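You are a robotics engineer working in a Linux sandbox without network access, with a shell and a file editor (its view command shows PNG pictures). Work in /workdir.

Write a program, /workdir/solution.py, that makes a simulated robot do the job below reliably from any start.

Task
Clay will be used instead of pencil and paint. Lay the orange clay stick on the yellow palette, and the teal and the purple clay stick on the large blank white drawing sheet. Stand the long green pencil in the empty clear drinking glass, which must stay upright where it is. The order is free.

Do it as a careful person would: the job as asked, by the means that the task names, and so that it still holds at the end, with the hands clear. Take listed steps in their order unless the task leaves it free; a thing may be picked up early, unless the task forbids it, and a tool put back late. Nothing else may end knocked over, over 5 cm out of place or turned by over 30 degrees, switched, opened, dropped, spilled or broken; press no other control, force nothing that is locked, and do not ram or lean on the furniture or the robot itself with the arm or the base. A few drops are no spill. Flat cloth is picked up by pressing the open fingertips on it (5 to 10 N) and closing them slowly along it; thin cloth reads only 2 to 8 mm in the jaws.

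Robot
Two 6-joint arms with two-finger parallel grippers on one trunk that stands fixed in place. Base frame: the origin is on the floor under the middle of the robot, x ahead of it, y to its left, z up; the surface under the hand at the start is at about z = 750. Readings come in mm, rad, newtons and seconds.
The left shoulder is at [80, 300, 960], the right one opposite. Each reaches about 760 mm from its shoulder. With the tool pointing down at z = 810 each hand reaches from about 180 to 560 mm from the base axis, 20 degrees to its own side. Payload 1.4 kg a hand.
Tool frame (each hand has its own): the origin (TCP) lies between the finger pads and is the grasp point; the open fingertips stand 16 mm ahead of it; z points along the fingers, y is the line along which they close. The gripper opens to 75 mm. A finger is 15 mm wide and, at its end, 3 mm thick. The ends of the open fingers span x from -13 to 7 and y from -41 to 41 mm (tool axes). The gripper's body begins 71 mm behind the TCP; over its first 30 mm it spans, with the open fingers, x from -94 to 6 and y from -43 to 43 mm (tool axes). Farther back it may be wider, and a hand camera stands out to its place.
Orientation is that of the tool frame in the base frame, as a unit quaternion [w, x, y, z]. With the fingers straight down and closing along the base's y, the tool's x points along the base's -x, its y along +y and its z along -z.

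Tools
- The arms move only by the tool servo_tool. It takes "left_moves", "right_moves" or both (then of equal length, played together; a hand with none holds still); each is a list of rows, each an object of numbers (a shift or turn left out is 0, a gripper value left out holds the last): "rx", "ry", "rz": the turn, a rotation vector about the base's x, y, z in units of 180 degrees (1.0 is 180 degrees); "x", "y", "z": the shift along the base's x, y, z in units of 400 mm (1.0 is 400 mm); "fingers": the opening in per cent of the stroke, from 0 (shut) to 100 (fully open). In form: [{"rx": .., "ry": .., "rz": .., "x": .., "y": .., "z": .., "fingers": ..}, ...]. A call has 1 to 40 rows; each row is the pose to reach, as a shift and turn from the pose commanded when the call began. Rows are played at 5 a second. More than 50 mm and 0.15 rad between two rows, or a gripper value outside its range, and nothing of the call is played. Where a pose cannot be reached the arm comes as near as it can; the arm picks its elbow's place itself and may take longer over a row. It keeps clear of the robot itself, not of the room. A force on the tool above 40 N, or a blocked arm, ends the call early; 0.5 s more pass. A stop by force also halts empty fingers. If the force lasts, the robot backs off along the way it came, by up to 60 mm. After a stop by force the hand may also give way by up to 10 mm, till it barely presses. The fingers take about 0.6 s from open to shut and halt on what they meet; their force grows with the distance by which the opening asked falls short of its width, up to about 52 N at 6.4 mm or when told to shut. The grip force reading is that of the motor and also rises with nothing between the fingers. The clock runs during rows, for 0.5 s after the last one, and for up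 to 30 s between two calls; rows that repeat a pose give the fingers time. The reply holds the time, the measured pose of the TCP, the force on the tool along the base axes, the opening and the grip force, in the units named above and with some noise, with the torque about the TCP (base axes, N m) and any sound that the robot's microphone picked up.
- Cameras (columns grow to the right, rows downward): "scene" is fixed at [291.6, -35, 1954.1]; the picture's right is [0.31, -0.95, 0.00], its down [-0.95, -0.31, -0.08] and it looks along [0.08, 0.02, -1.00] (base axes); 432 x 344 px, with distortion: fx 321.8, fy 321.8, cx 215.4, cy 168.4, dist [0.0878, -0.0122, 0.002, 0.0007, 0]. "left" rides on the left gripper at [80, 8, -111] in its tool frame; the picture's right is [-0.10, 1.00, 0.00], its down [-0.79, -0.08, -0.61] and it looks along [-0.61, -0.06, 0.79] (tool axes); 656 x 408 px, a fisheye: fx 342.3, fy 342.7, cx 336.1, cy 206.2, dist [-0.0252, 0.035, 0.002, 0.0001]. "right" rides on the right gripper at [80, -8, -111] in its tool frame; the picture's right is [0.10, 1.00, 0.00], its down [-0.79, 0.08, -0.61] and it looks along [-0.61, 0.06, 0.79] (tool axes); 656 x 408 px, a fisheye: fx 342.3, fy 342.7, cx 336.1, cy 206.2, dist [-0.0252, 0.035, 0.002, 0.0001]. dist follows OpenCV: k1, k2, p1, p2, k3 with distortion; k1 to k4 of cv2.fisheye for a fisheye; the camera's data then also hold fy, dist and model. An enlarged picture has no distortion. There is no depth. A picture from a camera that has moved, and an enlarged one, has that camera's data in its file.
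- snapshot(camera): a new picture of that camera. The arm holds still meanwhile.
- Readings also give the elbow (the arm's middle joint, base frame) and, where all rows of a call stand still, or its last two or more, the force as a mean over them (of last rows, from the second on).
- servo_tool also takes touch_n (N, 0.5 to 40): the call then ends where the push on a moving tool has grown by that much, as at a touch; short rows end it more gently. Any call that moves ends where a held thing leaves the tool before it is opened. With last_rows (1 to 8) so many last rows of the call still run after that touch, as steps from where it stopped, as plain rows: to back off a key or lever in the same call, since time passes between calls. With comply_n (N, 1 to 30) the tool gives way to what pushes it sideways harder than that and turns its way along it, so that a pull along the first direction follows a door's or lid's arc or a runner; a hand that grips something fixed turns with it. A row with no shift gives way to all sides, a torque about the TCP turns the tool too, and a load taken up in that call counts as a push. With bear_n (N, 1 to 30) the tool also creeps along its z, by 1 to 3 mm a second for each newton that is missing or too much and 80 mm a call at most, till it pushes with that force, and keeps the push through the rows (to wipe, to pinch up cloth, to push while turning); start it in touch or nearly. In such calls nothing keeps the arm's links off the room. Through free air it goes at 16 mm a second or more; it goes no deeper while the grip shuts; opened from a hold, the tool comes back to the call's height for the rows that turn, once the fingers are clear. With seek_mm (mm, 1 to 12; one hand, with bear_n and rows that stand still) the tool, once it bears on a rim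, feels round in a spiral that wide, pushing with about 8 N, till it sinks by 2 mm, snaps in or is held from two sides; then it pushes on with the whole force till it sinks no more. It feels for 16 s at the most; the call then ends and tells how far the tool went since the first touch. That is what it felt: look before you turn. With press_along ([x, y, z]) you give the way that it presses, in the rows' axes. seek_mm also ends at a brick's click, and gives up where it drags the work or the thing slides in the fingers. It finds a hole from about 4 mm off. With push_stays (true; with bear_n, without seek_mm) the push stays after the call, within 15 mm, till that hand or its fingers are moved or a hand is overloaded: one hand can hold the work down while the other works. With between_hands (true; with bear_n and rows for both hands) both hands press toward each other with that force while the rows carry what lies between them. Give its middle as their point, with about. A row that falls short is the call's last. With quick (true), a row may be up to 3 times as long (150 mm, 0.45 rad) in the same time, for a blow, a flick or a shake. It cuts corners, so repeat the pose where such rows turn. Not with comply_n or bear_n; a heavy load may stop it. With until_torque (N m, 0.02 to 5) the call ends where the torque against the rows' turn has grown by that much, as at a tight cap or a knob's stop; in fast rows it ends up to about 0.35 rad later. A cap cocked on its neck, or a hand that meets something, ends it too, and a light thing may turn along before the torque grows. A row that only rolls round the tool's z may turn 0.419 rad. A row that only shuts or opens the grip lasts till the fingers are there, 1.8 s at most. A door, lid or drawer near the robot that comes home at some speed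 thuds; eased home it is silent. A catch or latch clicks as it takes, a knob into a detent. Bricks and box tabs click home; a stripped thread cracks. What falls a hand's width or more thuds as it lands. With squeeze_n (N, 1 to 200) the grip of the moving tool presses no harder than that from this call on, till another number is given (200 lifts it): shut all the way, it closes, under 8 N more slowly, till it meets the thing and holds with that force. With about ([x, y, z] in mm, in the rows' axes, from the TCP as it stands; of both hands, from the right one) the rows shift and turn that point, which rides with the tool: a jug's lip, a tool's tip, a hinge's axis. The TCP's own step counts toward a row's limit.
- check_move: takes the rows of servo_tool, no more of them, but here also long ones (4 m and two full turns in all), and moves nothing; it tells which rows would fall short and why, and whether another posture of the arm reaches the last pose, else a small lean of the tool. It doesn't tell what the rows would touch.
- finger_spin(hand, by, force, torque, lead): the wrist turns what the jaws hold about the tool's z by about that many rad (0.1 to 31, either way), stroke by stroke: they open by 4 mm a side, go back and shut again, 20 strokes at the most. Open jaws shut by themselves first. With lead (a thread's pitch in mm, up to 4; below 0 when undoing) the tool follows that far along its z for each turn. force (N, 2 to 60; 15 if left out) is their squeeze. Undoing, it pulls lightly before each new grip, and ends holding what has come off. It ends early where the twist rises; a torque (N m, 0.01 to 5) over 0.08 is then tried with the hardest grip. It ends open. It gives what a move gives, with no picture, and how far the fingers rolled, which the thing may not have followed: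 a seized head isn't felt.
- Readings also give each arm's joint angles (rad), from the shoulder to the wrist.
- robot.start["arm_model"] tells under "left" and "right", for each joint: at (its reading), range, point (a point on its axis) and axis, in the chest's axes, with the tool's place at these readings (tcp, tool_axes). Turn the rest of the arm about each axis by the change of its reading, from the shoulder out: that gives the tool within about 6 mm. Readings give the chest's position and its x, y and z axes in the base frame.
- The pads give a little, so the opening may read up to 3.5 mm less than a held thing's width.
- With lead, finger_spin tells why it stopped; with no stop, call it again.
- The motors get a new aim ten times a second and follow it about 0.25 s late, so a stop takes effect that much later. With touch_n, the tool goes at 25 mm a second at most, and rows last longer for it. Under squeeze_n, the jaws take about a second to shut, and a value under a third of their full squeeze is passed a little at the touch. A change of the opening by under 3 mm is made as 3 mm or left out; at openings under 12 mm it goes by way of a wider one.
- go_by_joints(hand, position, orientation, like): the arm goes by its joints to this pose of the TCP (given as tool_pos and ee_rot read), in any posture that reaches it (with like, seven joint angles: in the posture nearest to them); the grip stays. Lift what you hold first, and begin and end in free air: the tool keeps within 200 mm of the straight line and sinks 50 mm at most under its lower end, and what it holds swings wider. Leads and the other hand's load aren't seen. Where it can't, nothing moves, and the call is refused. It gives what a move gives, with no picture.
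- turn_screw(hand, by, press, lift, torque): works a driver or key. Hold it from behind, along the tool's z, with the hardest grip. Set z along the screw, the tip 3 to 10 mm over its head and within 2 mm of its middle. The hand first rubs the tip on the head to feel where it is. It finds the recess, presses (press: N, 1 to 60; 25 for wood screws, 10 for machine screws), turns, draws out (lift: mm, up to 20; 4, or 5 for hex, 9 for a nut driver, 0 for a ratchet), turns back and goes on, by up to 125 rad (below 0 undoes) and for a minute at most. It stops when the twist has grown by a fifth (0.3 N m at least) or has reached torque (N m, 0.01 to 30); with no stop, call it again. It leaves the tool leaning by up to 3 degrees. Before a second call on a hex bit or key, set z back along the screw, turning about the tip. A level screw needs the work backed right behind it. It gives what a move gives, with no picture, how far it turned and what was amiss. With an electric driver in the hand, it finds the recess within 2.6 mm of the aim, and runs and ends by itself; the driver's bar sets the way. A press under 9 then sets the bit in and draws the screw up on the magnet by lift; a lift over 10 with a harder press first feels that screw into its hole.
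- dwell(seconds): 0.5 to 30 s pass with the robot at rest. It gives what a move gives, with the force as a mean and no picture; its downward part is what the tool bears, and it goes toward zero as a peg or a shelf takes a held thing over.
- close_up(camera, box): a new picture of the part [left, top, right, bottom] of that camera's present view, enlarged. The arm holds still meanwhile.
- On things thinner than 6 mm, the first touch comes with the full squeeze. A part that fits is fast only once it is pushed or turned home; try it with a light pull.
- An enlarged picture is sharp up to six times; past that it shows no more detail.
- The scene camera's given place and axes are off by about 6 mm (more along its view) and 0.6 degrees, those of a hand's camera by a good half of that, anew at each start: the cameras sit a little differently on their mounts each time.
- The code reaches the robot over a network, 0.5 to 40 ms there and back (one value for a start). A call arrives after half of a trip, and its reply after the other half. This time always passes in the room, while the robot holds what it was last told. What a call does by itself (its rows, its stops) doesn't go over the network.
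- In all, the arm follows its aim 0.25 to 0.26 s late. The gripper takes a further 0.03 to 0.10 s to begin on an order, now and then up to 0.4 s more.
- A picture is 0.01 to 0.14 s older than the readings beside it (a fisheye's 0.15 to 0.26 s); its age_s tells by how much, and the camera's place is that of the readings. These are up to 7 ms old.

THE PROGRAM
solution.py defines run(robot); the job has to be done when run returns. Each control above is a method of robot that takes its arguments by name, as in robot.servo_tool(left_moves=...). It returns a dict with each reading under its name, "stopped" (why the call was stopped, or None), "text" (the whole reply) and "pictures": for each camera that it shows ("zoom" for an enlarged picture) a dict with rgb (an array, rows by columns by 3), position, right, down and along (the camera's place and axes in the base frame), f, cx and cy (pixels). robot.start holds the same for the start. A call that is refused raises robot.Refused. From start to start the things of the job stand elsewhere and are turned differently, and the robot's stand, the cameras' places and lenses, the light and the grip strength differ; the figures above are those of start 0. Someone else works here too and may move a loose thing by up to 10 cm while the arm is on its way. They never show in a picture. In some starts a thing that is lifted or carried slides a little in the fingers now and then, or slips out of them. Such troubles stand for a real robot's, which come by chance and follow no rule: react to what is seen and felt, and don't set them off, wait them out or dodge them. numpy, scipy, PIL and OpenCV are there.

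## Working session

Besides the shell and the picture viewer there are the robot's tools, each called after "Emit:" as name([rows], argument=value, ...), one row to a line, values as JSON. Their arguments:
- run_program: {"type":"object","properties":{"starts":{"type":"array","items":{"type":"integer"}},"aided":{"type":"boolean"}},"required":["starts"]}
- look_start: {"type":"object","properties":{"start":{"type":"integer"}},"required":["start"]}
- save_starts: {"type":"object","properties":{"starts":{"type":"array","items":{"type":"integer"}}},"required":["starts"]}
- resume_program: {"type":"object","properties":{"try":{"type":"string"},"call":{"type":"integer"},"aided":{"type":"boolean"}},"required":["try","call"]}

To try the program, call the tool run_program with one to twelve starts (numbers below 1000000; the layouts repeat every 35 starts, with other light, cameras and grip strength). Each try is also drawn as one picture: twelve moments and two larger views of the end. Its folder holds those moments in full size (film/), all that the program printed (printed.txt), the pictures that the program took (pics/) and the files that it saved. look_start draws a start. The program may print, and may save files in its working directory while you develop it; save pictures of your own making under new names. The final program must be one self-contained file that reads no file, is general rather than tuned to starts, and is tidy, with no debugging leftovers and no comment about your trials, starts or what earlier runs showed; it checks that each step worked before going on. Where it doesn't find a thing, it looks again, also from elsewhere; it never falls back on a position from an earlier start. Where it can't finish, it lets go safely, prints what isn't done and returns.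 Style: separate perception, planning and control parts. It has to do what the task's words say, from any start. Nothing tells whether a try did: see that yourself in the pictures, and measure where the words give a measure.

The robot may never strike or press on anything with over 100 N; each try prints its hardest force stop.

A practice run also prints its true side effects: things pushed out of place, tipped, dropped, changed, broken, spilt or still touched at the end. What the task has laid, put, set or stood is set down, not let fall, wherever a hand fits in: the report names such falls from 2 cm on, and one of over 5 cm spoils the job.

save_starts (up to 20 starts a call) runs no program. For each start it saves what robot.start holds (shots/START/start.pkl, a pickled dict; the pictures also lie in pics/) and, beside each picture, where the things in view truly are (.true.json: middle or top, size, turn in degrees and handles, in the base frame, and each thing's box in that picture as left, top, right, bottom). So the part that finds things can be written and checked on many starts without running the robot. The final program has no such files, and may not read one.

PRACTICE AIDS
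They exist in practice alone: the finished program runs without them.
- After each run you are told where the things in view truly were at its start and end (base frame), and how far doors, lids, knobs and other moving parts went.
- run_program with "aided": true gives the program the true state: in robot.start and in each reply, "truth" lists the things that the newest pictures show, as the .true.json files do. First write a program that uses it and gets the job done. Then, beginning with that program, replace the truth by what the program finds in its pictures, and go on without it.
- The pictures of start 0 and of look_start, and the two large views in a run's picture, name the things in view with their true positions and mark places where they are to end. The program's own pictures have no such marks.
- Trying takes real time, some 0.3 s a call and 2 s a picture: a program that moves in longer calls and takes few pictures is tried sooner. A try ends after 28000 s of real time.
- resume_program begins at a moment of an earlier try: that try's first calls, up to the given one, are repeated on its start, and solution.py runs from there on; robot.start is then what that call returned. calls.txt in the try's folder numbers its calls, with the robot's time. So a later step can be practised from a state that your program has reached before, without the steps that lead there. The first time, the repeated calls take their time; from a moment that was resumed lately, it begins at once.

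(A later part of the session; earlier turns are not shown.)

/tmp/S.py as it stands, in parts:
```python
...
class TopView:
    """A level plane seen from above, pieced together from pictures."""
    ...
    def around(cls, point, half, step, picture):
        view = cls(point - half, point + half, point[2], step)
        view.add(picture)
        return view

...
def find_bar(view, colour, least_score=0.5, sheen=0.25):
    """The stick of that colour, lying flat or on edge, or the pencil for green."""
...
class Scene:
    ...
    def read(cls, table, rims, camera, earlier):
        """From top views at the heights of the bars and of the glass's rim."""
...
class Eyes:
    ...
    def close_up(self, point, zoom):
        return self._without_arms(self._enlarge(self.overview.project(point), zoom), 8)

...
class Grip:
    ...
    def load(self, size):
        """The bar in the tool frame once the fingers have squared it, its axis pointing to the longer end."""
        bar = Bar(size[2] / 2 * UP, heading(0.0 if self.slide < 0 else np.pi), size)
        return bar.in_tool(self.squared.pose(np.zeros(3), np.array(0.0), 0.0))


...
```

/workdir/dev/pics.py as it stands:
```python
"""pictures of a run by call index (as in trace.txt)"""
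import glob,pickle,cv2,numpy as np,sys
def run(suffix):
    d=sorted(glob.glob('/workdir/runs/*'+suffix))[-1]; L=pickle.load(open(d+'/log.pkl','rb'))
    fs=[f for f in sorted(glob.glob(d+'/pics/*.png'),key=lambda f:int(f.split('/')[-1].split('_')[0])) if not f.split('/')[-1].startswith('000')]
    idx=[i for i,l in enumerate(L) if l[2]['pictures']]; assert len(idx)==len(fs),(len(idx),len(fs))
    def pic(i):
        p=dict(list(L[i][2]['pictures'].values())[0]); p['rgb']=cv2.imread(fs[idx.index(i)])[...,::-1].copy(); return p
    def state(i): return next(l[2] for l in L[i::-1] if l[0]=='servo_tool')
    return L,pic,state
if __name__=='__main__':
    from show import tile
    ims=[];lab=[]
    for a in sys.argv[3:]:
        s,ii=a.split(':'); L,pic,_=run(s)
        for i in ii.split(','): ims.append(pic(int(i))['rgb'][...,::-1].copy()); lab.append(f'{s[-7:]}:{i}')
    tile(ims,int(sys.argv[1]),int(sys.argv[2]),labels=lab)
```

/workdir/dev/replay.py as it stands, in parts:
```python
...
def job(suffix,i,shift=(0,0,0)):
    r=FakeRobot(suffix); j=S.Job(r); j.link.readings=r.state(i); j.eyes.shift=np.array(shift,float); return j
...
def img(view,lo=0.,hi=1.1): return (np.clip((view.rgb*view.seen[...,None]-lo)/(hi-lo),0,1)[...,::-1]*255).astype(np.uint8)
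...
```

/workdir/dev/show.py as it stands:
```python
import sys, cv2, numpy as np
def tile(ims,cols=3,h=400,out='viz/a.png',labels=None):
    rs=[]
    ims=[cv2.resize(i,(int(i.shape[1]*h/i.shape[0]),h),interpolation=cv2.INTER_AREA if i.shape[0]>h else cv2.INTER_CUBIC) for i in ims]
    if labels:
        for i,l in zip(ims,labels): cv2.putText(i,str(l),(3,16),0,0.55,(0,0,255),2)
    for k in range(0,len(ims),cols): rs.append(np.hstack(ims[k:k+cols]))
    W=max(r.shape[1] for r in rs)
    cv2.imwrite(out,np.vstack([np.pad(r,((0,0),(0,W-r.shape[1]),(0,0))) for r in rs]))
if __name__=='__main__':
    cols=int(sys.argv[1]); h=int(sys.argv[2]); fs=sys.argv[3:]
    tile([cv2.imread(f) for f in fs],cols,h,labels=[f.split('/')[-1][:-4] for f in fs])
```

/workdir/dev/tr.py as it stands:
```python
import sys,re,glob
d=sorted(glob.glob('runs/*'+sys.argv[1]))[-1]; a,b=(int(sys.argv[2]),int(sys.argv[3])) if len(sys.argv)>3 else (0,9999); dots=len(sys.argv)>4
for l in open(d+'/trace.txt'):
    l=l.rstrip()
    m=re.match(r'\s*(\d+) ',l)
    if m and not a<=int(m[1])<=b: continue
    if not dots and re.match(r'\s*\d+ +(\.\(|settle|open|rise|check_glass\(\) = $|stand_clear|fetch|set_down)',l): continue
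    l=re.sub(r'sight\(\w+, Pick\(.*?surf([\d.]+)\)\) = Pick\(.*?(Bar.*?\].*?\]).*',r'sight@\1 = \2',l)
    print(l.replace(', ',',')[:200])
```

View /workdir/viz/a.png

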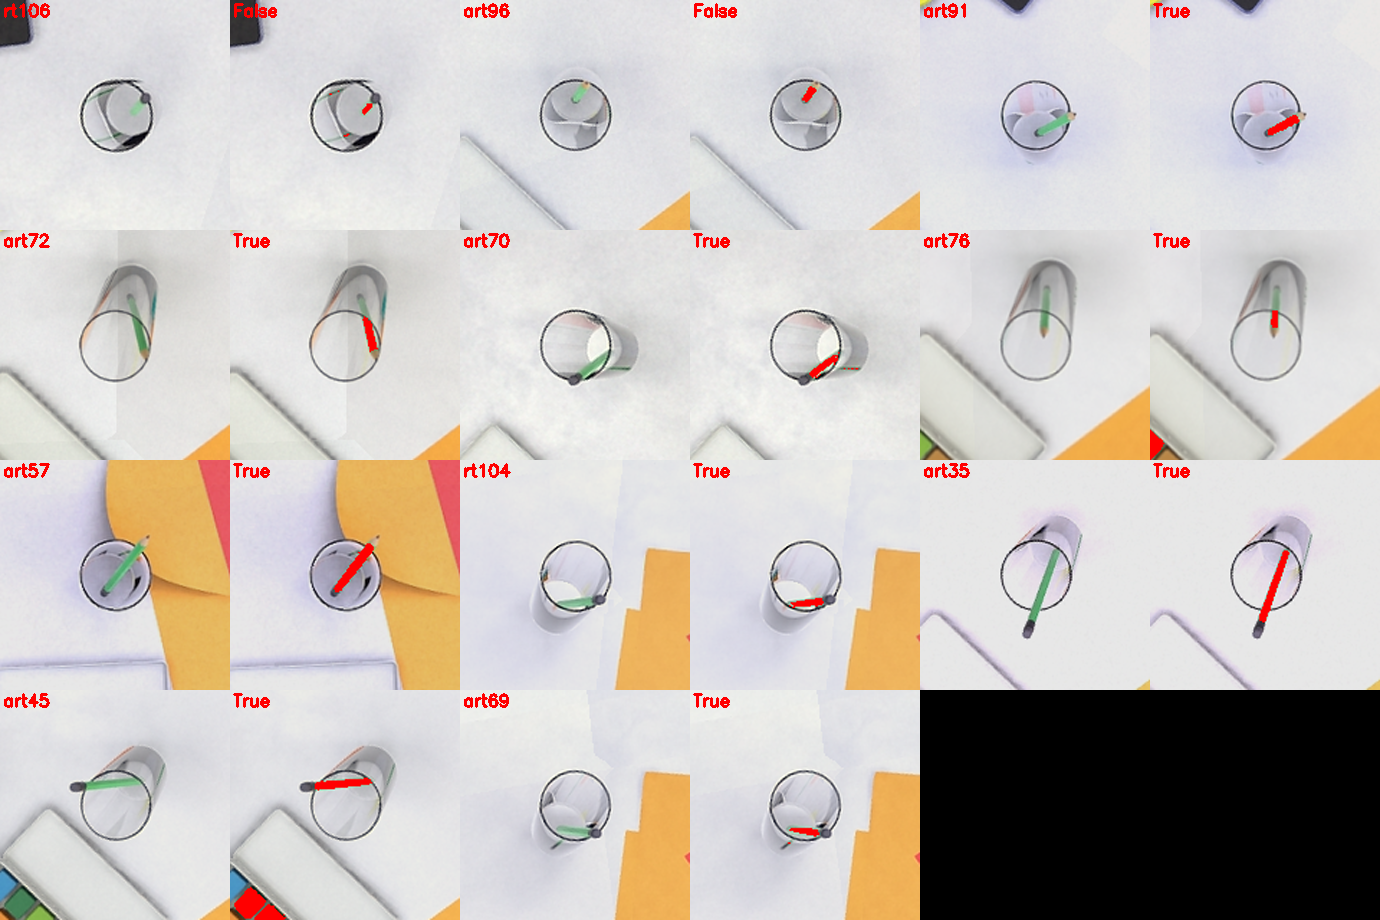

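```bash
cd /workdir && python dev/tr.py 011_start72 100 330 | grep -v -E "check_glass|survey\(\)" | cut -c1-175
```

```text
101   = -1.0
101  sight@756.2 = Bar[577.6,21.6,763.4][0.78,-0.62,0.0]
102  recalibrate([-10.8,12.2,8.4]) =
106  grip(Bar[-2.5,0.0,16.0][-0.85,0.0,0.53]) =  gap 18.4 F 3.5
110 lay_stick(left)
110  travel(left,P[377.6,82.5,799.3]tilt32)
113   touch_down(P[377.6,82.5,767.3]tilt32,2.0)
120    = 5.7
131  =  or[464.0,-205.0] te[388.0,70.0] pu[427.0,146.0] gr[536.0,-67.0] pa[372.0,-340.0] sh[395.0,88.0] V[507.5,-158.8] V[569.2,-414.6] stands=False
131 choose() = Pick(orange,right,cost19.0,c19,Bar[463.9,-205.2,755.0][-0.77,0.64,0.0],s24 p-24 r-7 y0 m9 surf750.0)
132  travel(right,P[416.5,-177.4,845.2]tilt25)
133  sight@750.0 = Bar[478.0,-195.3,760.6][-0.79,0.61,0.0]
136  recalibrate([13.5,9.2,0.0]) =
136  !! the orange clay stick lies elsewhere than expected
147  =  or[477.0,-196.0] te[402.0,79.0] pu[440.0,155.0] gr[550.0,-58.0] pa[385.0,-330.0] sh[410.0,97.0] V[521.2,-148.8] V[583.3,-405.6] stands=False
147 choose() = Pick(orange,right,cost18.4,c20,Bar[477.3,-196.0,755.0][-0.76,0.65,0.0],s24 p-24 r-7 y0 m9 surf750.0)
148  travel(right,P[430.0,-168.0,845.2]tilt25)
149  sight@750.0 = Bar[478.9,-198.6,760.5][-0.79,0.61,0.0]
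154  sight@755.5 = Bar[476.1,-199.1,764.6][-0.79,0.61,0.0]
155  touch_down(P[454.9,-184.4,779.4]tilt25,4.5)
164   = -6.9
164  sight@752.7 = Bar[475.9,-198.4,764.5][-0.78,0.62,0.0]
165  recalibrate([-1.9,-2.9,9.5]) =
166  grip(Bar[16.7,0.0,23.8][0.91,0.0,0.41]) =  gap 18.7 F 3.7
170 lay_stick(right)
170  travel(right,P[371.7,-316.3,813.9]tilt24)
173   touch_down(P[371.7,-316.3,781.9]tilt24,2.0)
180    = 1.0
194  =  or[380.0,-342.0] te[400.0,76.0] pu[439.0,152.0] gr[548.0,-61.0] pa[384.0,-333.0] sh[408.0,94.0] V[518.8,-152.5] V[581.2,-408.3] stands=False
194 choose() = Pick(green,right,cost40.9,c45,Bar[547.7,-61.2,755.0][-0.59,0.81,0.0],s62 p-12 r-7 y0 m13 surf750.0)
195  travel(right,P[495.3,-6.1,848.2]tilt14)
196  sight@750.0 = Bar[552.3,-56.5,753.8][-0.62,0.78,0.0]
200  sight@750.3 = Bar[549.4,-55.2,754.5][-0.63,0.78,0.0]
201  touch_down(P[510.1,-8.8,769.2]tilt14,4.5)
208   = 2.8
208  sight@753.8 = Bar[548.0,-54.3,757.6][-0.63,0.77,0.0]
209  recalibrate([-2.3,5.0,2.6]) =
210  grip(Bar[55.2,0.0,26.9][0.98,0.0,0.21]) =  gap 6.1 F 22.7
214    !! a move was stopped: stopped in row 3 (right hand): the held thing left the tool; the commanded pose is now the measured one
214   !! a move was stopped: stopped in row 3 (right hand): the held thing left the tool; the commanded pose is now the measured one
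214  !! a move was stopped: stopped in row 3 (right hand): the held thing left the tool; the commanded pose is now the measured one
223  =  or[377.0,-337.0] te[398.0,81.0] pu[436.0,157.0] gr[539.0,-50.0] pa[381.0,-328.0] sh[406.0,99.0] V[517.5,-147.5] V[578.6,-403.3] stands=False
223 choose() = Pick(green,right,cost40.4,c49,Bar[538.9,-50.2,755.0][-0.61,0.79,0.0],s62 p-12 r-7 y0 m13 surf750.0)
224  travel(right,P[484.9,3.3,848.2]tilt14)
225  sight@750.0 = Bar[544.4,-46.5,753.7][-0.65,0.76,0.0]
229  sight@750.2 = Bar[543.8,-49.6,754.2][-0.65,0.76,0.0]
230  touch_down(P[503.1,-4.3,768.9]tilt14,4.5)
237   = 3.3
237  sight@754.0 = Bar[542.5,-50.8,758.3][-0.65,0.76,0.0]
238  recalibrate([1.3,-2.4,3.3]) =
239  grip(Bar[56.5,0.0,27.2][0.98,0.0,0.21]) =  gap 6.5 F 33.7
242    !! a move was stopped: stopped in row 6 (right hand): the held thing left the tool; the commanded pose is now the measured one
242   !! a move was stopped: stopped in row 6 (right hand): the held thing left the tool; the commanded pose is now the measured one
242  !! a move was stopped: stopped in row 6 (right hand): the held thing left the tool; the commanded pose is now the measured one
252  =  or[379.0,-339.0] te[399.0,79.0] pu[438.0,154.0] gr[534.0,-55.0] pa[383.0,-331.0] sh[406.0,96.0] V[518.8,-150.0] V[580.2,-405.8] stands=False
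252 choose() = Pick(green,right,cost41.0,c68,Bar[534.4,-55.3,755.0][-0.62,0.79,0.0],s62 p-24 r-7 y0 m13 surf750.0)
253  travel(right,P[470.4,11.1,845.2]tilt25)
254  sight@750.0 = Bar[538.5,-49.0,753.8][-0.65,0.76,0.0]
259  sight@750.3 = Bar[534.8,-53.3,754.4][-0.64,0.77,0.0]
260  touch_down(P[493.1,-5.8,770.7]tilt25,4.5)
267   = 2.1
267  sight@753.0 = Bar[535.3,-51.8,756.5][-0.65,0.76,0.0]
268  recalibrate([-1.2,1.7,1.5]) =
269  grip(Bar[49.6,0.0,40.1][0.91,0.0,0.41]) =  gap 6.5 F 46.8
273    !! a move was stopped: stopped in row 3 (right hand): the held thing left the tool; the commanded pose is now the measured one
273   !! a move was stopped: stopped in row 3 (right hand): the held thing left the tool; the commanded pose is now the measured one
273  !! a move was stopped: stopped in row 3 (right hand): the held thing left the tool; the commanded pose is now the measured one
282  =  or[378.0,-338.0] te[398.0,80.0] pu[436.0,156.0] gr[530.0,-46.0] pa[382.0,-329.0] sh[404.0,97.0] V[517.5,-147.5] V[578.8,-404.2] stands=False
282 choose() = Pick(green,right,cost45.3,c67,Bar[530.1,-46.1,755.0][-0.63,0.78,0.0],s62 p-24 r-7 y0 m13 surf750.0)
283  travel(right,P[465.4,19.4,845.2]tilt25)
284  sight@750.0 = Bar[534.4,-41.4,753.8][-0.66,0.75,0.0]
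289  sight@750.3 = Bar[533.3,-44.4,754.3][-0.66,0.75,0.0]
290  touch_down(P[490.8,2.4,770.6]tilt25,4.5)
298   = 2.4
298  sight@753.2 = Bar[531.7,-45.4,757.3][-0.66,0.76,0.0]
299  recalibrate([-0.1,-0.7,2.3]) =
300  grip(Bar[50.4,0.0,40.4][0.91,0.0,0.41]) =  gap 6.8 F 28.5
304 stand_pencil(right)
305  travel(right,P[505.8,-159.8,1085.0]tilt66)
307  measure(right)
308   find_end(Bar[517.9,-149.3,1008.2][-0.01,0.0,-1.0]) = [502.5,-136.3,933.7]
308   =  Bar[50.2,8.5,39.6][0.91,0.14,0.39] low [500.5,-134.6,916.5] V[517.0,-148.6]
309  measure(right)
310   find_end(Bar[517.0,-150.6,1007.2][0.0,0.0,-1.0]) = [517.4,-151.9,932.7]
310   =  Bar[50.4,8.0,39.2][0.91,0.13,0.39] low [517.5,-152.0,913.8] V[516.6,-149.0]
313  touch_down(P[504.8,-160.5,914.7]tilt67,2.0)
319   = 0.8
329  =  or[377.0,-338.0] te[397.0,80.0] pu[436.0,156.0] pa[381.0,-329.0] sh[404.0,97.0] V[517.5,-148.8] V[578.5,-404.7] stands=True
329 wind_up()
```

```bash
cd /workdir && python dev/tr.py 011_start70 0 200 | grep -E "choose|sight|recal|!!| =  or" | cut -c1-150
```

```text
 14  =  or[473.0,-203.0] te[586.0,25.0] pu[514.0,281.0] gr[485.0,-56.0] pa[299.0,-352.0] sh[406.0,105.0] V[526.2,-163.8] V[575.9,-411.9] stands=False
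 14 choose() = Pick(purple,left,cost0.5,c84,Bar[513.6,281.3,755.0][0.77,-0.63,-0.0],s0 p12 r0 y0 m13 surf750.0)
 16  sight@750.0 = Bar[521.2,272.0,755.2][0.74,-0.67,0.0]
 20  sight@750.2 = Bar[518.6,271.3,755.0][0.74,-0.68,0.0]
 29  sight@749.8 = Bar[517.9,272.0,755.7][0.74,-0.67,0.0]
 30  recalibrate([4.3,-9.3,0.7]) =
 59  =  or[477.0,-212.0] te[590.0,16.0] pu[454.0,138.0] gr[490.0,-65.0] pa[303.0,-362.0] sh[410.0,93.0] V[530.0,-172.5] V[572.4,-421.3] stands=False
 59 choose() = Pick(teal,left,cost1.6,c72,Bar[590.2,16.2,755.0][0.77,-0.64,-0.0],s0 p32 r0 y0 m13 surf750.0)
 61  sight@750.0 = Bar[591.3,6.8,756.3][0.74,-0.68,0.0]
 65  sight@751.3 = Bar[587.1,12.7,758.9][0.74,-0.67,0.0]
 74  sight@753.7 = Bar[585.4,15.0,759.5][0.74,-0.67,0.0]
 75  recalibrate([-4.7,-1.2,4.5]) =
 97  =  or[472.0,-213.0] te[396.0,85.0] pu[461.0,139.0] gr[485.0,-66.0] pa[298.0,-363.0] sh[414.0,95.0] V[525.0,-173.8] V[575.9,-422.2] stands=False
 97 choose() = Pick(orange,right,cost14.3,c23,Bar[472.2,-213.1,755.0][-0.74,0.67,0.0],s24 p-24 r0 y0 m9 surf750.0)
 99  sight@750.0 = Bar[474.2,-192.0,748.7][-0.82,0.58,0.0]
102  !! the orange clay stick lies elsewhere than expected
108  =  or[472.0,-213.0] te[396.0,85.0] pu[461.0,139.0] gr[485.0,-66.0] pa[298.0,-363.0] sh[414.0,95.0] V[525.0,-173.8] V[567.7,-422.4] stands=False
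108 choose() = Pick(orange,right,cost14.3,c23,Bar[472.3,-213.1,755.0][-0.74,0.68,0.0],s24 p-24 r0 y0 m9 surf750.0)
110  sight@750.0 = Bar[473.7,-189.9,749.5][-0.82,0.57,0.0]
113  !! the orange clay stick lies elsewhere than expected
119  =  or[472.0,-213.0] te[396.0,85.0] pu[461.0,139.0] gr[485.0,-66.0] pa[298.0,-363.0] sh[414.0,95.0] V[525.0,-173.8] V[574.8,-422.4] stands=False
119 choose() = Pick(orange,right,cost17.3,c23,Bar[472.2,-213.1,755.0][-0.74,0.67,0.0],s24 p-24 r0 y0 m9 surf750.0)
121  sight@750.0 = Bar[474.9,-188.3,749.3][-0.83,0.56,0.0]
124  !! the orange clay stick lies elsewhere than expected
130  =  or[472.0,-213.0] te[396.0,85.0] pu[461.0,139.0] gr[485.0,-66.0] pa[298.0,-363.0] sh[414.0,95.0] V[525.0,-173.8] V[567.7,-422.5] stands=False
130 choose() = Pick(orange,right,cost24.3,c23,Bar[472.3,-213.0,755.0][-0.74,0.67,0.0],s24 p-24 r0 y0 m9 surf750.0)
132  sight@750.0 = Bar[472.8,-190.3,748.9][-0.82,0.57,0.0]
135  !! the orange clay stick lies elsewhere than expected
141  =  or[472.0,-213.0] te[396.0,85.0] pu[461.0,139.0] gr[485.0,-66.0] pa[298.0,-363.0] sh[414.0,95.0] V[525.0,-173.8] V[567.8,-422.3] stands=False
141 choose() = Pick(orange,left,cost28.1,c18,Bar[472.3,-213.1,755.0][0.74,-0.67,-0.0],s-24 p40 r13 y-14 m6 surf750.0)
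143  sight@750.0 = Bar[475.0,-228.6,757.0][0.74,-0.67,0.0]
146  !! the orange clay stick lies elsewhere than expected
151  =  or[472.0,-213.0] te[396.0,85.0] pu[461.0,139.0] gr[485.0,-66.0] pa[298.0,-363.0] sh[414.0,95.0] V[525.0,-173.8] V[567.8,-422.5] stands=False
151 choose() = Pick(orange,left,cost30.1,c18,Bar[472.3,-213.1,755.0][0.74,-0.67,-0.0],s-24 p40 r13 y-14 m6 surf750.0)
153  sight@750.0 = Bar[476.0,-229.3,757.2][0.74,-0.67,0.0]
156  !! the orange clay stick lies elsewhere than expected
161  =  or[472.0,-213.0] te[396.0,85.0] pu[461.0,139.0] gr[485.0,-66.0] pa[298.0,-364.0] sh[414.0,95.0] V[525.0,-173.8] V[567.6,-422.4] stands=False
161 choose() = Pick(orange,right,cost32.5,c15,Bar[472.2,-213.1,755.0][0.74,-0.68,-0.0],s-16 p40 r13 y0 m6 surf750.0)
163  sight@750.0 = Bar[476.9,-204.4,754.3][0.81,-0.59,0.0]
168  sight@749.3 = Bar[478.2,-206.0,754.5][0.81,-0.59,0.0]
176  sight@754.2 = Bar[473.9,-204.6,755.6][0.82,-0.58,0.0]
177  recalibrate([0.4,6.9,0.6]) =
```

```bash
cd /workdir && python - <<'E'
import sys,glob,re; sys.path[:0]=['dev']
import pickle,numpy as np
for d in sorted(glob.glob('runs/00[678]*')+glob.glob('runs/011*')):
    try: T=open(d+'/trace.txt').read().split('\n'); L=pickle.load(open(d+'/log.pkl','rb'))
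    except: continue
    for l in T:
        m=re.match(r'\s*(\d+) choose\(\) = Pick\((\w+),(\w+).*?(s-?\d+ p-?\d+ r-?\d+)',l)
        if m: cur=m
        m=re.match(r'\s*(\d+) +grip\(',l)
        if m and cur[2]=='green':
            i=int(m[1]); h=cur[3]; o=[]
            for k in range(i-1,i+6):
                r=L[k][2]
                if L[k][0]!='servo_tool' : continue
                o.append(f"z{r[h+'_tool_pos'][2]-L[i-1][2][h+'_tool_pos'][2] if L[i-1][0]=='servo_tool' else r[h+'_tool_pos'][2]-750:.1f} F{r[h+'_wrist_force'][2]:.0f} g{r[h+'_finger_gap']:.1f}/{r[h+'_gripper_force']:.0f}"+('!' if r['stopped'] else ''))
                if r['stopped']: break
            print(d[-8:],h[0],cur[4],' | '.join(o))
E
```

```text
6_start3 l s62 p0 r7 z22.4 F0 g5.9/48 | z21.9 F1 g5.9/22 | z45.4 F-2 g5.9/22 | z128.8 F-2 g5.9/22 | z340.5 F-1 g5.9/22
_start35 r s-62 p32 r-7 z20.7 F3 g6.3/45 | z20.8 F2 g6.3/45 | z48.8 F-3 g6.3/46 | z59.9 F-3 g6.3/45 | z166.6 F0 g0.0/40!
_start35 r s-62 p32 r0 z19.1 F1 g6.5/44 | z19.0 F2 g6.5/43 | z46.3 F-2 g6.5/43 | z58.7 F-2 g6.5/43 | z248.9 F-2 g6.5/43
_start37 r s62 p-12 r-7 z22.6 F2 g5.9/24 | z22.6 F2 g6.1/23 | z42.6 F-2 g6.1/24 | z64.6 F-2 g6.1/23
_start45 r s-62 p22 r0 z15.3 F2 g6.7/35 | z15.3 F3 g6.7/34 | z37.6 F-1 g6.7/34 | z53.3 F-2 g6.7/34 | z198.4 F-5 g6.7/34
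_start56 r s62 p-12 r0 z21.6 F0 g5.9/47 | z21.4 F1 g6.2/23 | z49.5 F-3 g6.2/22 | z60.4 F-2 g6.2/22 | z334.6 F0 g6.2/22
_start57 l s-62 p32 r0 z9.4 F1 g7.0/19 | z9.4 F2 g7.0/18 | z41.7 F-4 g7.0/18 | z47.8 F-1 g7.0/18 | z250.5 F-5 g7.0/19
_start69 l s-62 p32 r0 z25.7 F1 g6.7/25 | z25.6 F1 g6.7/25 | z55.9 F-2 g6.7/25 | z64.3 F-3 g6.7/26 | z318.3 F-5 g6.7/25
start104 l s-62 p32 r0 z25.7 F1 g6.6/35 | z25.7 F3 g6.6/35 | z54.8 F-3 g6.6/35 | z66.3 F-3 g6.6/35 | z316.6 F-3 g6.6/34
start106 r s62 p-12 r0 z23.3 F2 g6.5/43 | z23.3 F1 g6.5/43 | z43.9 F-3 g6.5/44 | z62.4 F-2 g6.5/43 | z341.2 F-2 g6.5/44
_start57 l s-62 p32 r0 z9.4 F2 g7.0/18 | z9.4 F0 g7.0/18 | z41.9 F-4 g7.0/18 | z50.3 F-2 g7.0/18 | z247.4 F-4 g7.0/18
_start70 r s-62 p32 r-7 z0.0 F5 g33.4/0 | z-0.6 F5 g6.5/44 | z-0.5 F3 g6.5/44 | z23.5 F-1 g6.5/45 | z37.9 F-3 g6.5/45 | z298.5 F-6 g6.5/45
_start72 r s62 p-12 r-7 z0.0 F2 g34.7/0 | z0.3 F3 g6.1/23 | z0.3 F2 g6.1/23 | z20.7 F-2 g6.1/23 | z40.3 F-1 g0.0/42!
_start72 r s62 p-12 r-7 z0.0 F3 g33.0/0 | z-1.2 F2 g6.5/34 | z-1.1 F3 g6.5/34 | z23.5 F0 g0.0/42!
_start72 r s62 p-24 r-7 z0.0 F3 g33.7/0 | z-1.0 F2 g6.5/47 | z-1.1 F2 g6.5/47 | z20.6 F-3 g6.5/47 | z41.3 F-1 g0.0/33!
_start72 r s62 p-24 r-7 z0.0 F2 g33.3/0 | z-1.4 F2 g6.8/29 | z-1.4 F2 g6.8/28 | z19.7 F-3 g6.8/29 | z40.1 F-3 g6.8/28 | z315.8 F-1 g6.8/29
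_start76 r s-62 p32 r-7 z0.0 F3 g25.0/0 | z-0.6 F5 g6.4/43 | z-0.5 F2 g6.4/43 | z26.9 F-4 g6.4/43 | z39.4 F-4 g6.4/43
_start76 r s-62 p32 r-7 z0.0 F4 g25.9/0 | z-0.5 F3 g6.4/43 | z-0.6 F2 g6.4/44 | z25.4 F-4 g6.4/44 | z38.8 F-1 g6.4/44
_start91 r s62 p-12 r0 z22.8 F3 g5.9/22 | z22.8 F3 g5.9/22 | z51.2 F-3 g5.9/22 | z61.7 F-1 g5.9/22 | z333.1 F-2 g5.9/21
_start96 r s-62 p40 r-7 z0.0 F3 g25.0/0 | z0.3 F-0 g5.8/47 | z0.1 F2 g6.0/23 | z26.9 F-3 g6.0/24 | z40.3 F-0 g6.0/24 | z236.5 F-1 g6.0/24
```

```bash
cd /workdir && python dev/pics.py 3 300 011_start72:208,237,267 011_start70:99,143,163
```

```text
(no output)
```

View /workdir/viz/a.png

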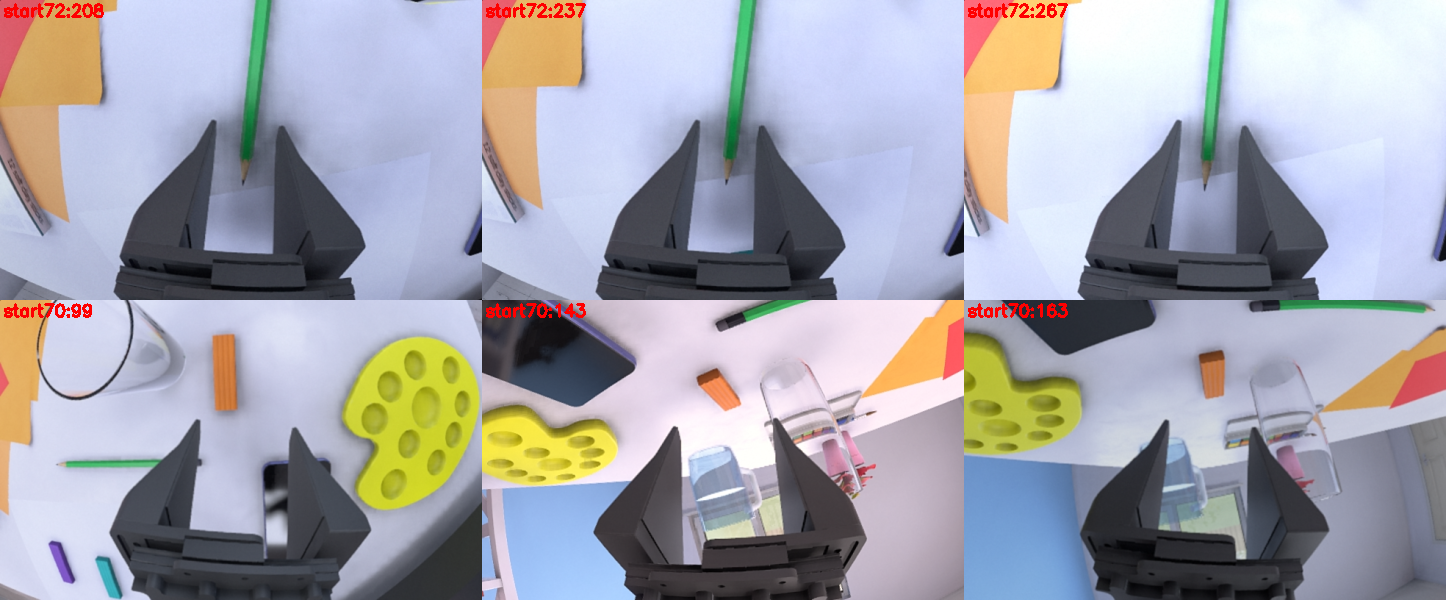

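```bash
cd /workdir && python dev/tr.py 011_start70 97 103 d | cut -c1-150; python - <<'E'
import sys; sys.path[:0]=['dev']
from replay import *
from show import tile
j=job('011_start70',101,(-0.4,-10.5,0)); r=j.link.robot; r.close_up=lambda **k:{'pictures':{'zoom':r.pic(101)}}
c=np.array([472.2,-213.1,755]); p=j.eyes.close_up(c,2.5); v=S.TopView.around(c,200,1.25,p); print(S.find_bar(v,'orange'))
tile([img(v),r.pic(101)['rgb'][...,::-1].copy()],2,350)
E
python dev/tr.py 011_start76 | grep -v -E "check_glass|survey\(\)|sight" | sed -n '/Pick(green/,$p' | cut -c1-165
```

```text
 97  =  or[472.0,-213.0] te[396.0,85.0] pu[461.0,139.0] gr[485.0,-66.0] pa[298.0,-363.0] sh[414.0,95.0] V[525.0,-173.8] V[575.9,-422.2] stands=False
 97 choose() = Pick(orange,right,cost14.3,c23,Bar[472.2,-213.1,755.0][-0.74,0.67,0.0],s24 p-24 r0 y0 m9 surf750.0)
 97 fetch(Pick(orange,right,cost14.3,c23,Bar[472.2,-213.1,755.0][-0.74,0.67,0.0],s24 p-24 r0 y0 m9 surf750.0))
 97  open(57.0) =  gap 57.1
 98  travel(right,P[432.2,-176.5,845.9]tilt24)
 98   .(path->P[432.2,-176.5,845.9]tilt24) =  err[-3.7,-1.1,-0.8] at z845.1 F[-3.6,-2.3,2.3] gap 57.1
 99  sight@750.0 = Bar[474.2,-192.0,748.7][-0.82,0.58,0.0]
100  stand_clear(arr(9,3))
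100   .(path->P[269.9,-300.0,985.0]tilt0) =  err[1.8,0.3,-3.1] at z981.9 F[-0.2,0.4,-3.4] gap 57.1
102  !! the orange clay stick lies elsewhere than expected
102 survey()
102  stand_clear(arr(232,3))
102   .(path->P[238.0,-411.3,985.0]tilt0) =  err[-2.3,1.0,1.9] at z986.9 F[-3.7,2.3,-2.6] gap 57.1
Bar(centre=array([650.12861672, -56.29465327, 755.        ]), axis=array([-0.60412597,  0.79688883,  0.        ]), size=(70.0, 10.0, 19.0))
157 choose() = Pick(green,right,cost57.2,c15,Bar[516.3,-77.0,755.0][0.64,0.77,0.0],s-62 p40 r-7 y0 m9 surf750.0)
158  travel(right,P[436.7,-161.4,831.9]tilt41)
162  recalibrate([11.6,15.2,0.0]) =
162  !! the pencil lies elsewhere than expected
170  =  gr[528.0,-62.0] or[322.0,-302.0] te[422.0,113.0] pu[471.0,171.0] pa[326.0,-298.0] sh[434.0,130.0] V[561.2,-141.2] V[589.3,-389.7] stands=False
170 choose() = Pick(green,right,cost58.5,c14,Bar[527.8,-61.9,755.0][0.64,0.77,0.0],s-62 p32 r-7 y0 m9 surf750.0)
171  travel(right,P[453.2,-138.9,838.1]tilt33)
177  touch_down(P[474.6,-126.3,769.3]tilt33,4.5)
184   = 2.5
185  recalibrate([-10.8,-16.0,3.5]) =
186  grip(Bar[-49.1,0.0,47.0][-0.85,0.0,0.53]) =  gap 6.4 F 43.1
190 stand_pencil(right)
191  travel(right,P[540.7,-119.9,1084.9]tilt65)
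191   !! there is no clear way
191  !! there is no clear way
199  =  or[311.0,-318.0] te[411.0,97.0] pu[460.0,155.0] pa[316.0,-314.0] sh[423.0,114.0] V[551.2,-157.5] V[578.0,-405.8] stands=False
199 stand_pencil(right)
200  travel(right,P[541.5,-120.1,1084.9]tilt65)
200   !! there is no clear way
200  !! there is no clear way
207  =  or[311.0,-318.0] te[411.0,97.0] pu[460.0,155.0] pa[316.0,-314.0] sh[423.0,114.0] V[551.2,-157.5] V[578.1,-405.8] stands=False
207 stand_pencil(right)
208  travel(right,P[541.5,-120.1,1084.9]tilt65)
208   !! there is no clear way
208  !! there is no clear way
215  =  or[311.0,-318.0] te[411.0,97.0] pu[460.0,155.0] pa[316.0,-314.0] sh[423.0,114.0] V[551.2,-157.5] V[578.1,-405.8] stands=False
215 put_back(right)
215  travel(right,P[474.5,-129.2,811.9]tilt32)
217   touch_down(P[474.5,-129.2,771.9]tilt32,2.0)
223    = 1.0
233  =  or[311.0,-318.0] te[411.0,97.0] pu[460.0,155.0] gr[520.0,-80.0] pa[316.0,-314.0] sh[423.0,114.0] V[551.2,-157.5] V[578.4,-405.7] stands=False
233 choose() = Pick(green,right,cost58.1,c13,Bar[519.5,-80.0,755.0][0.65,0.76,0.0],s-62 p40 r-7 y0 m9 surf750.0)
234  travel(right,P[439.0,-163.6,831.9]tilt41)
238  recalibrate([10.9,15.4,0.0]) =
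238  !! the pencil lies elsewhere than expected
245  =  gr[530.0,-65.0] or[322.0,-303.0] te[422.0,113.0] pu[471.0,170.0] pa[327.0,-299.0] sh[434.0,130.0] V[561.2,-142.5] V[589.1,-390.5] stands=False
245 choose() = Pick(green,right,cost63.7,c11,Bar[530.2,-64.8,755.0][0.65,0.76,0.0],s-62 p32 r-7 y0 m9 surf750.0)
246  travel(right,P[454.8,-141.1,838.1]tilt33)
252  touch_down(P[476.1,-128.1,769.4]tilt33,4.5)
261   = 2.4
266  touch_down(P[477.1,-130.7,772.5]tilt33,4.5)
276   = -0.3
277  recalibrate([-10.2,-14.0,3.2]) =
278  grip(Bar[-49.2,0.0,47.0][-0.85,0.0,0.53]) =  gap 6.4 F 43.5
282 stand_pencil(right)
283  travel(right,P[541.3,-119.1,1085.1]tilt65)
283   !! there is no clear way
283  !! there is no clear way
291  =  or[312.0,-317.0] te[412.0,99.0] pu[461.0,156.0] pa[316.0,-313.0] sh[425.0,115.0] V[551.2,-156.2] V[579.1,-404.3] stands=False
291 stand_pencil(right)
292  travel(right,P[525.0,-119.0,1083.2]tilt69)
294  measure(right)
295   find_end(Bar[543.3,-138.6,1008.7][0.11,-0.17,-0.98]) = [556.7,-146.8,935.7]
295   =  Bar[-49.0,-3.0,47.3][-0.84,-0.05,0.53] low [559.5,-149.3,917.1] V[551.6,-156.6]
296  measure(right)
297   find_end(Bar[542.5,-139.6,1002.7][0.1,-0.18,-0.98]) = [550.9,-152.2,929.8]
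297   =  Bar[-48.9,-3.3,47.3][-0.84,-0.06,0.54] low [553.0,-155.5,911.2] V[551.2,-156.2]
302  touch_down(P[530.7,-146.2,917.4]tilt62,2.0)
311   = -7.2
320  =  or[312.0,-317.0] te[412.0,99.0] pu[461.0,156.0] pa[316.0,-313.0] sh[425.0,115.0] V[551.2,-156.2] V[579.8,-404.6] stands=True
320 wind_up()
```

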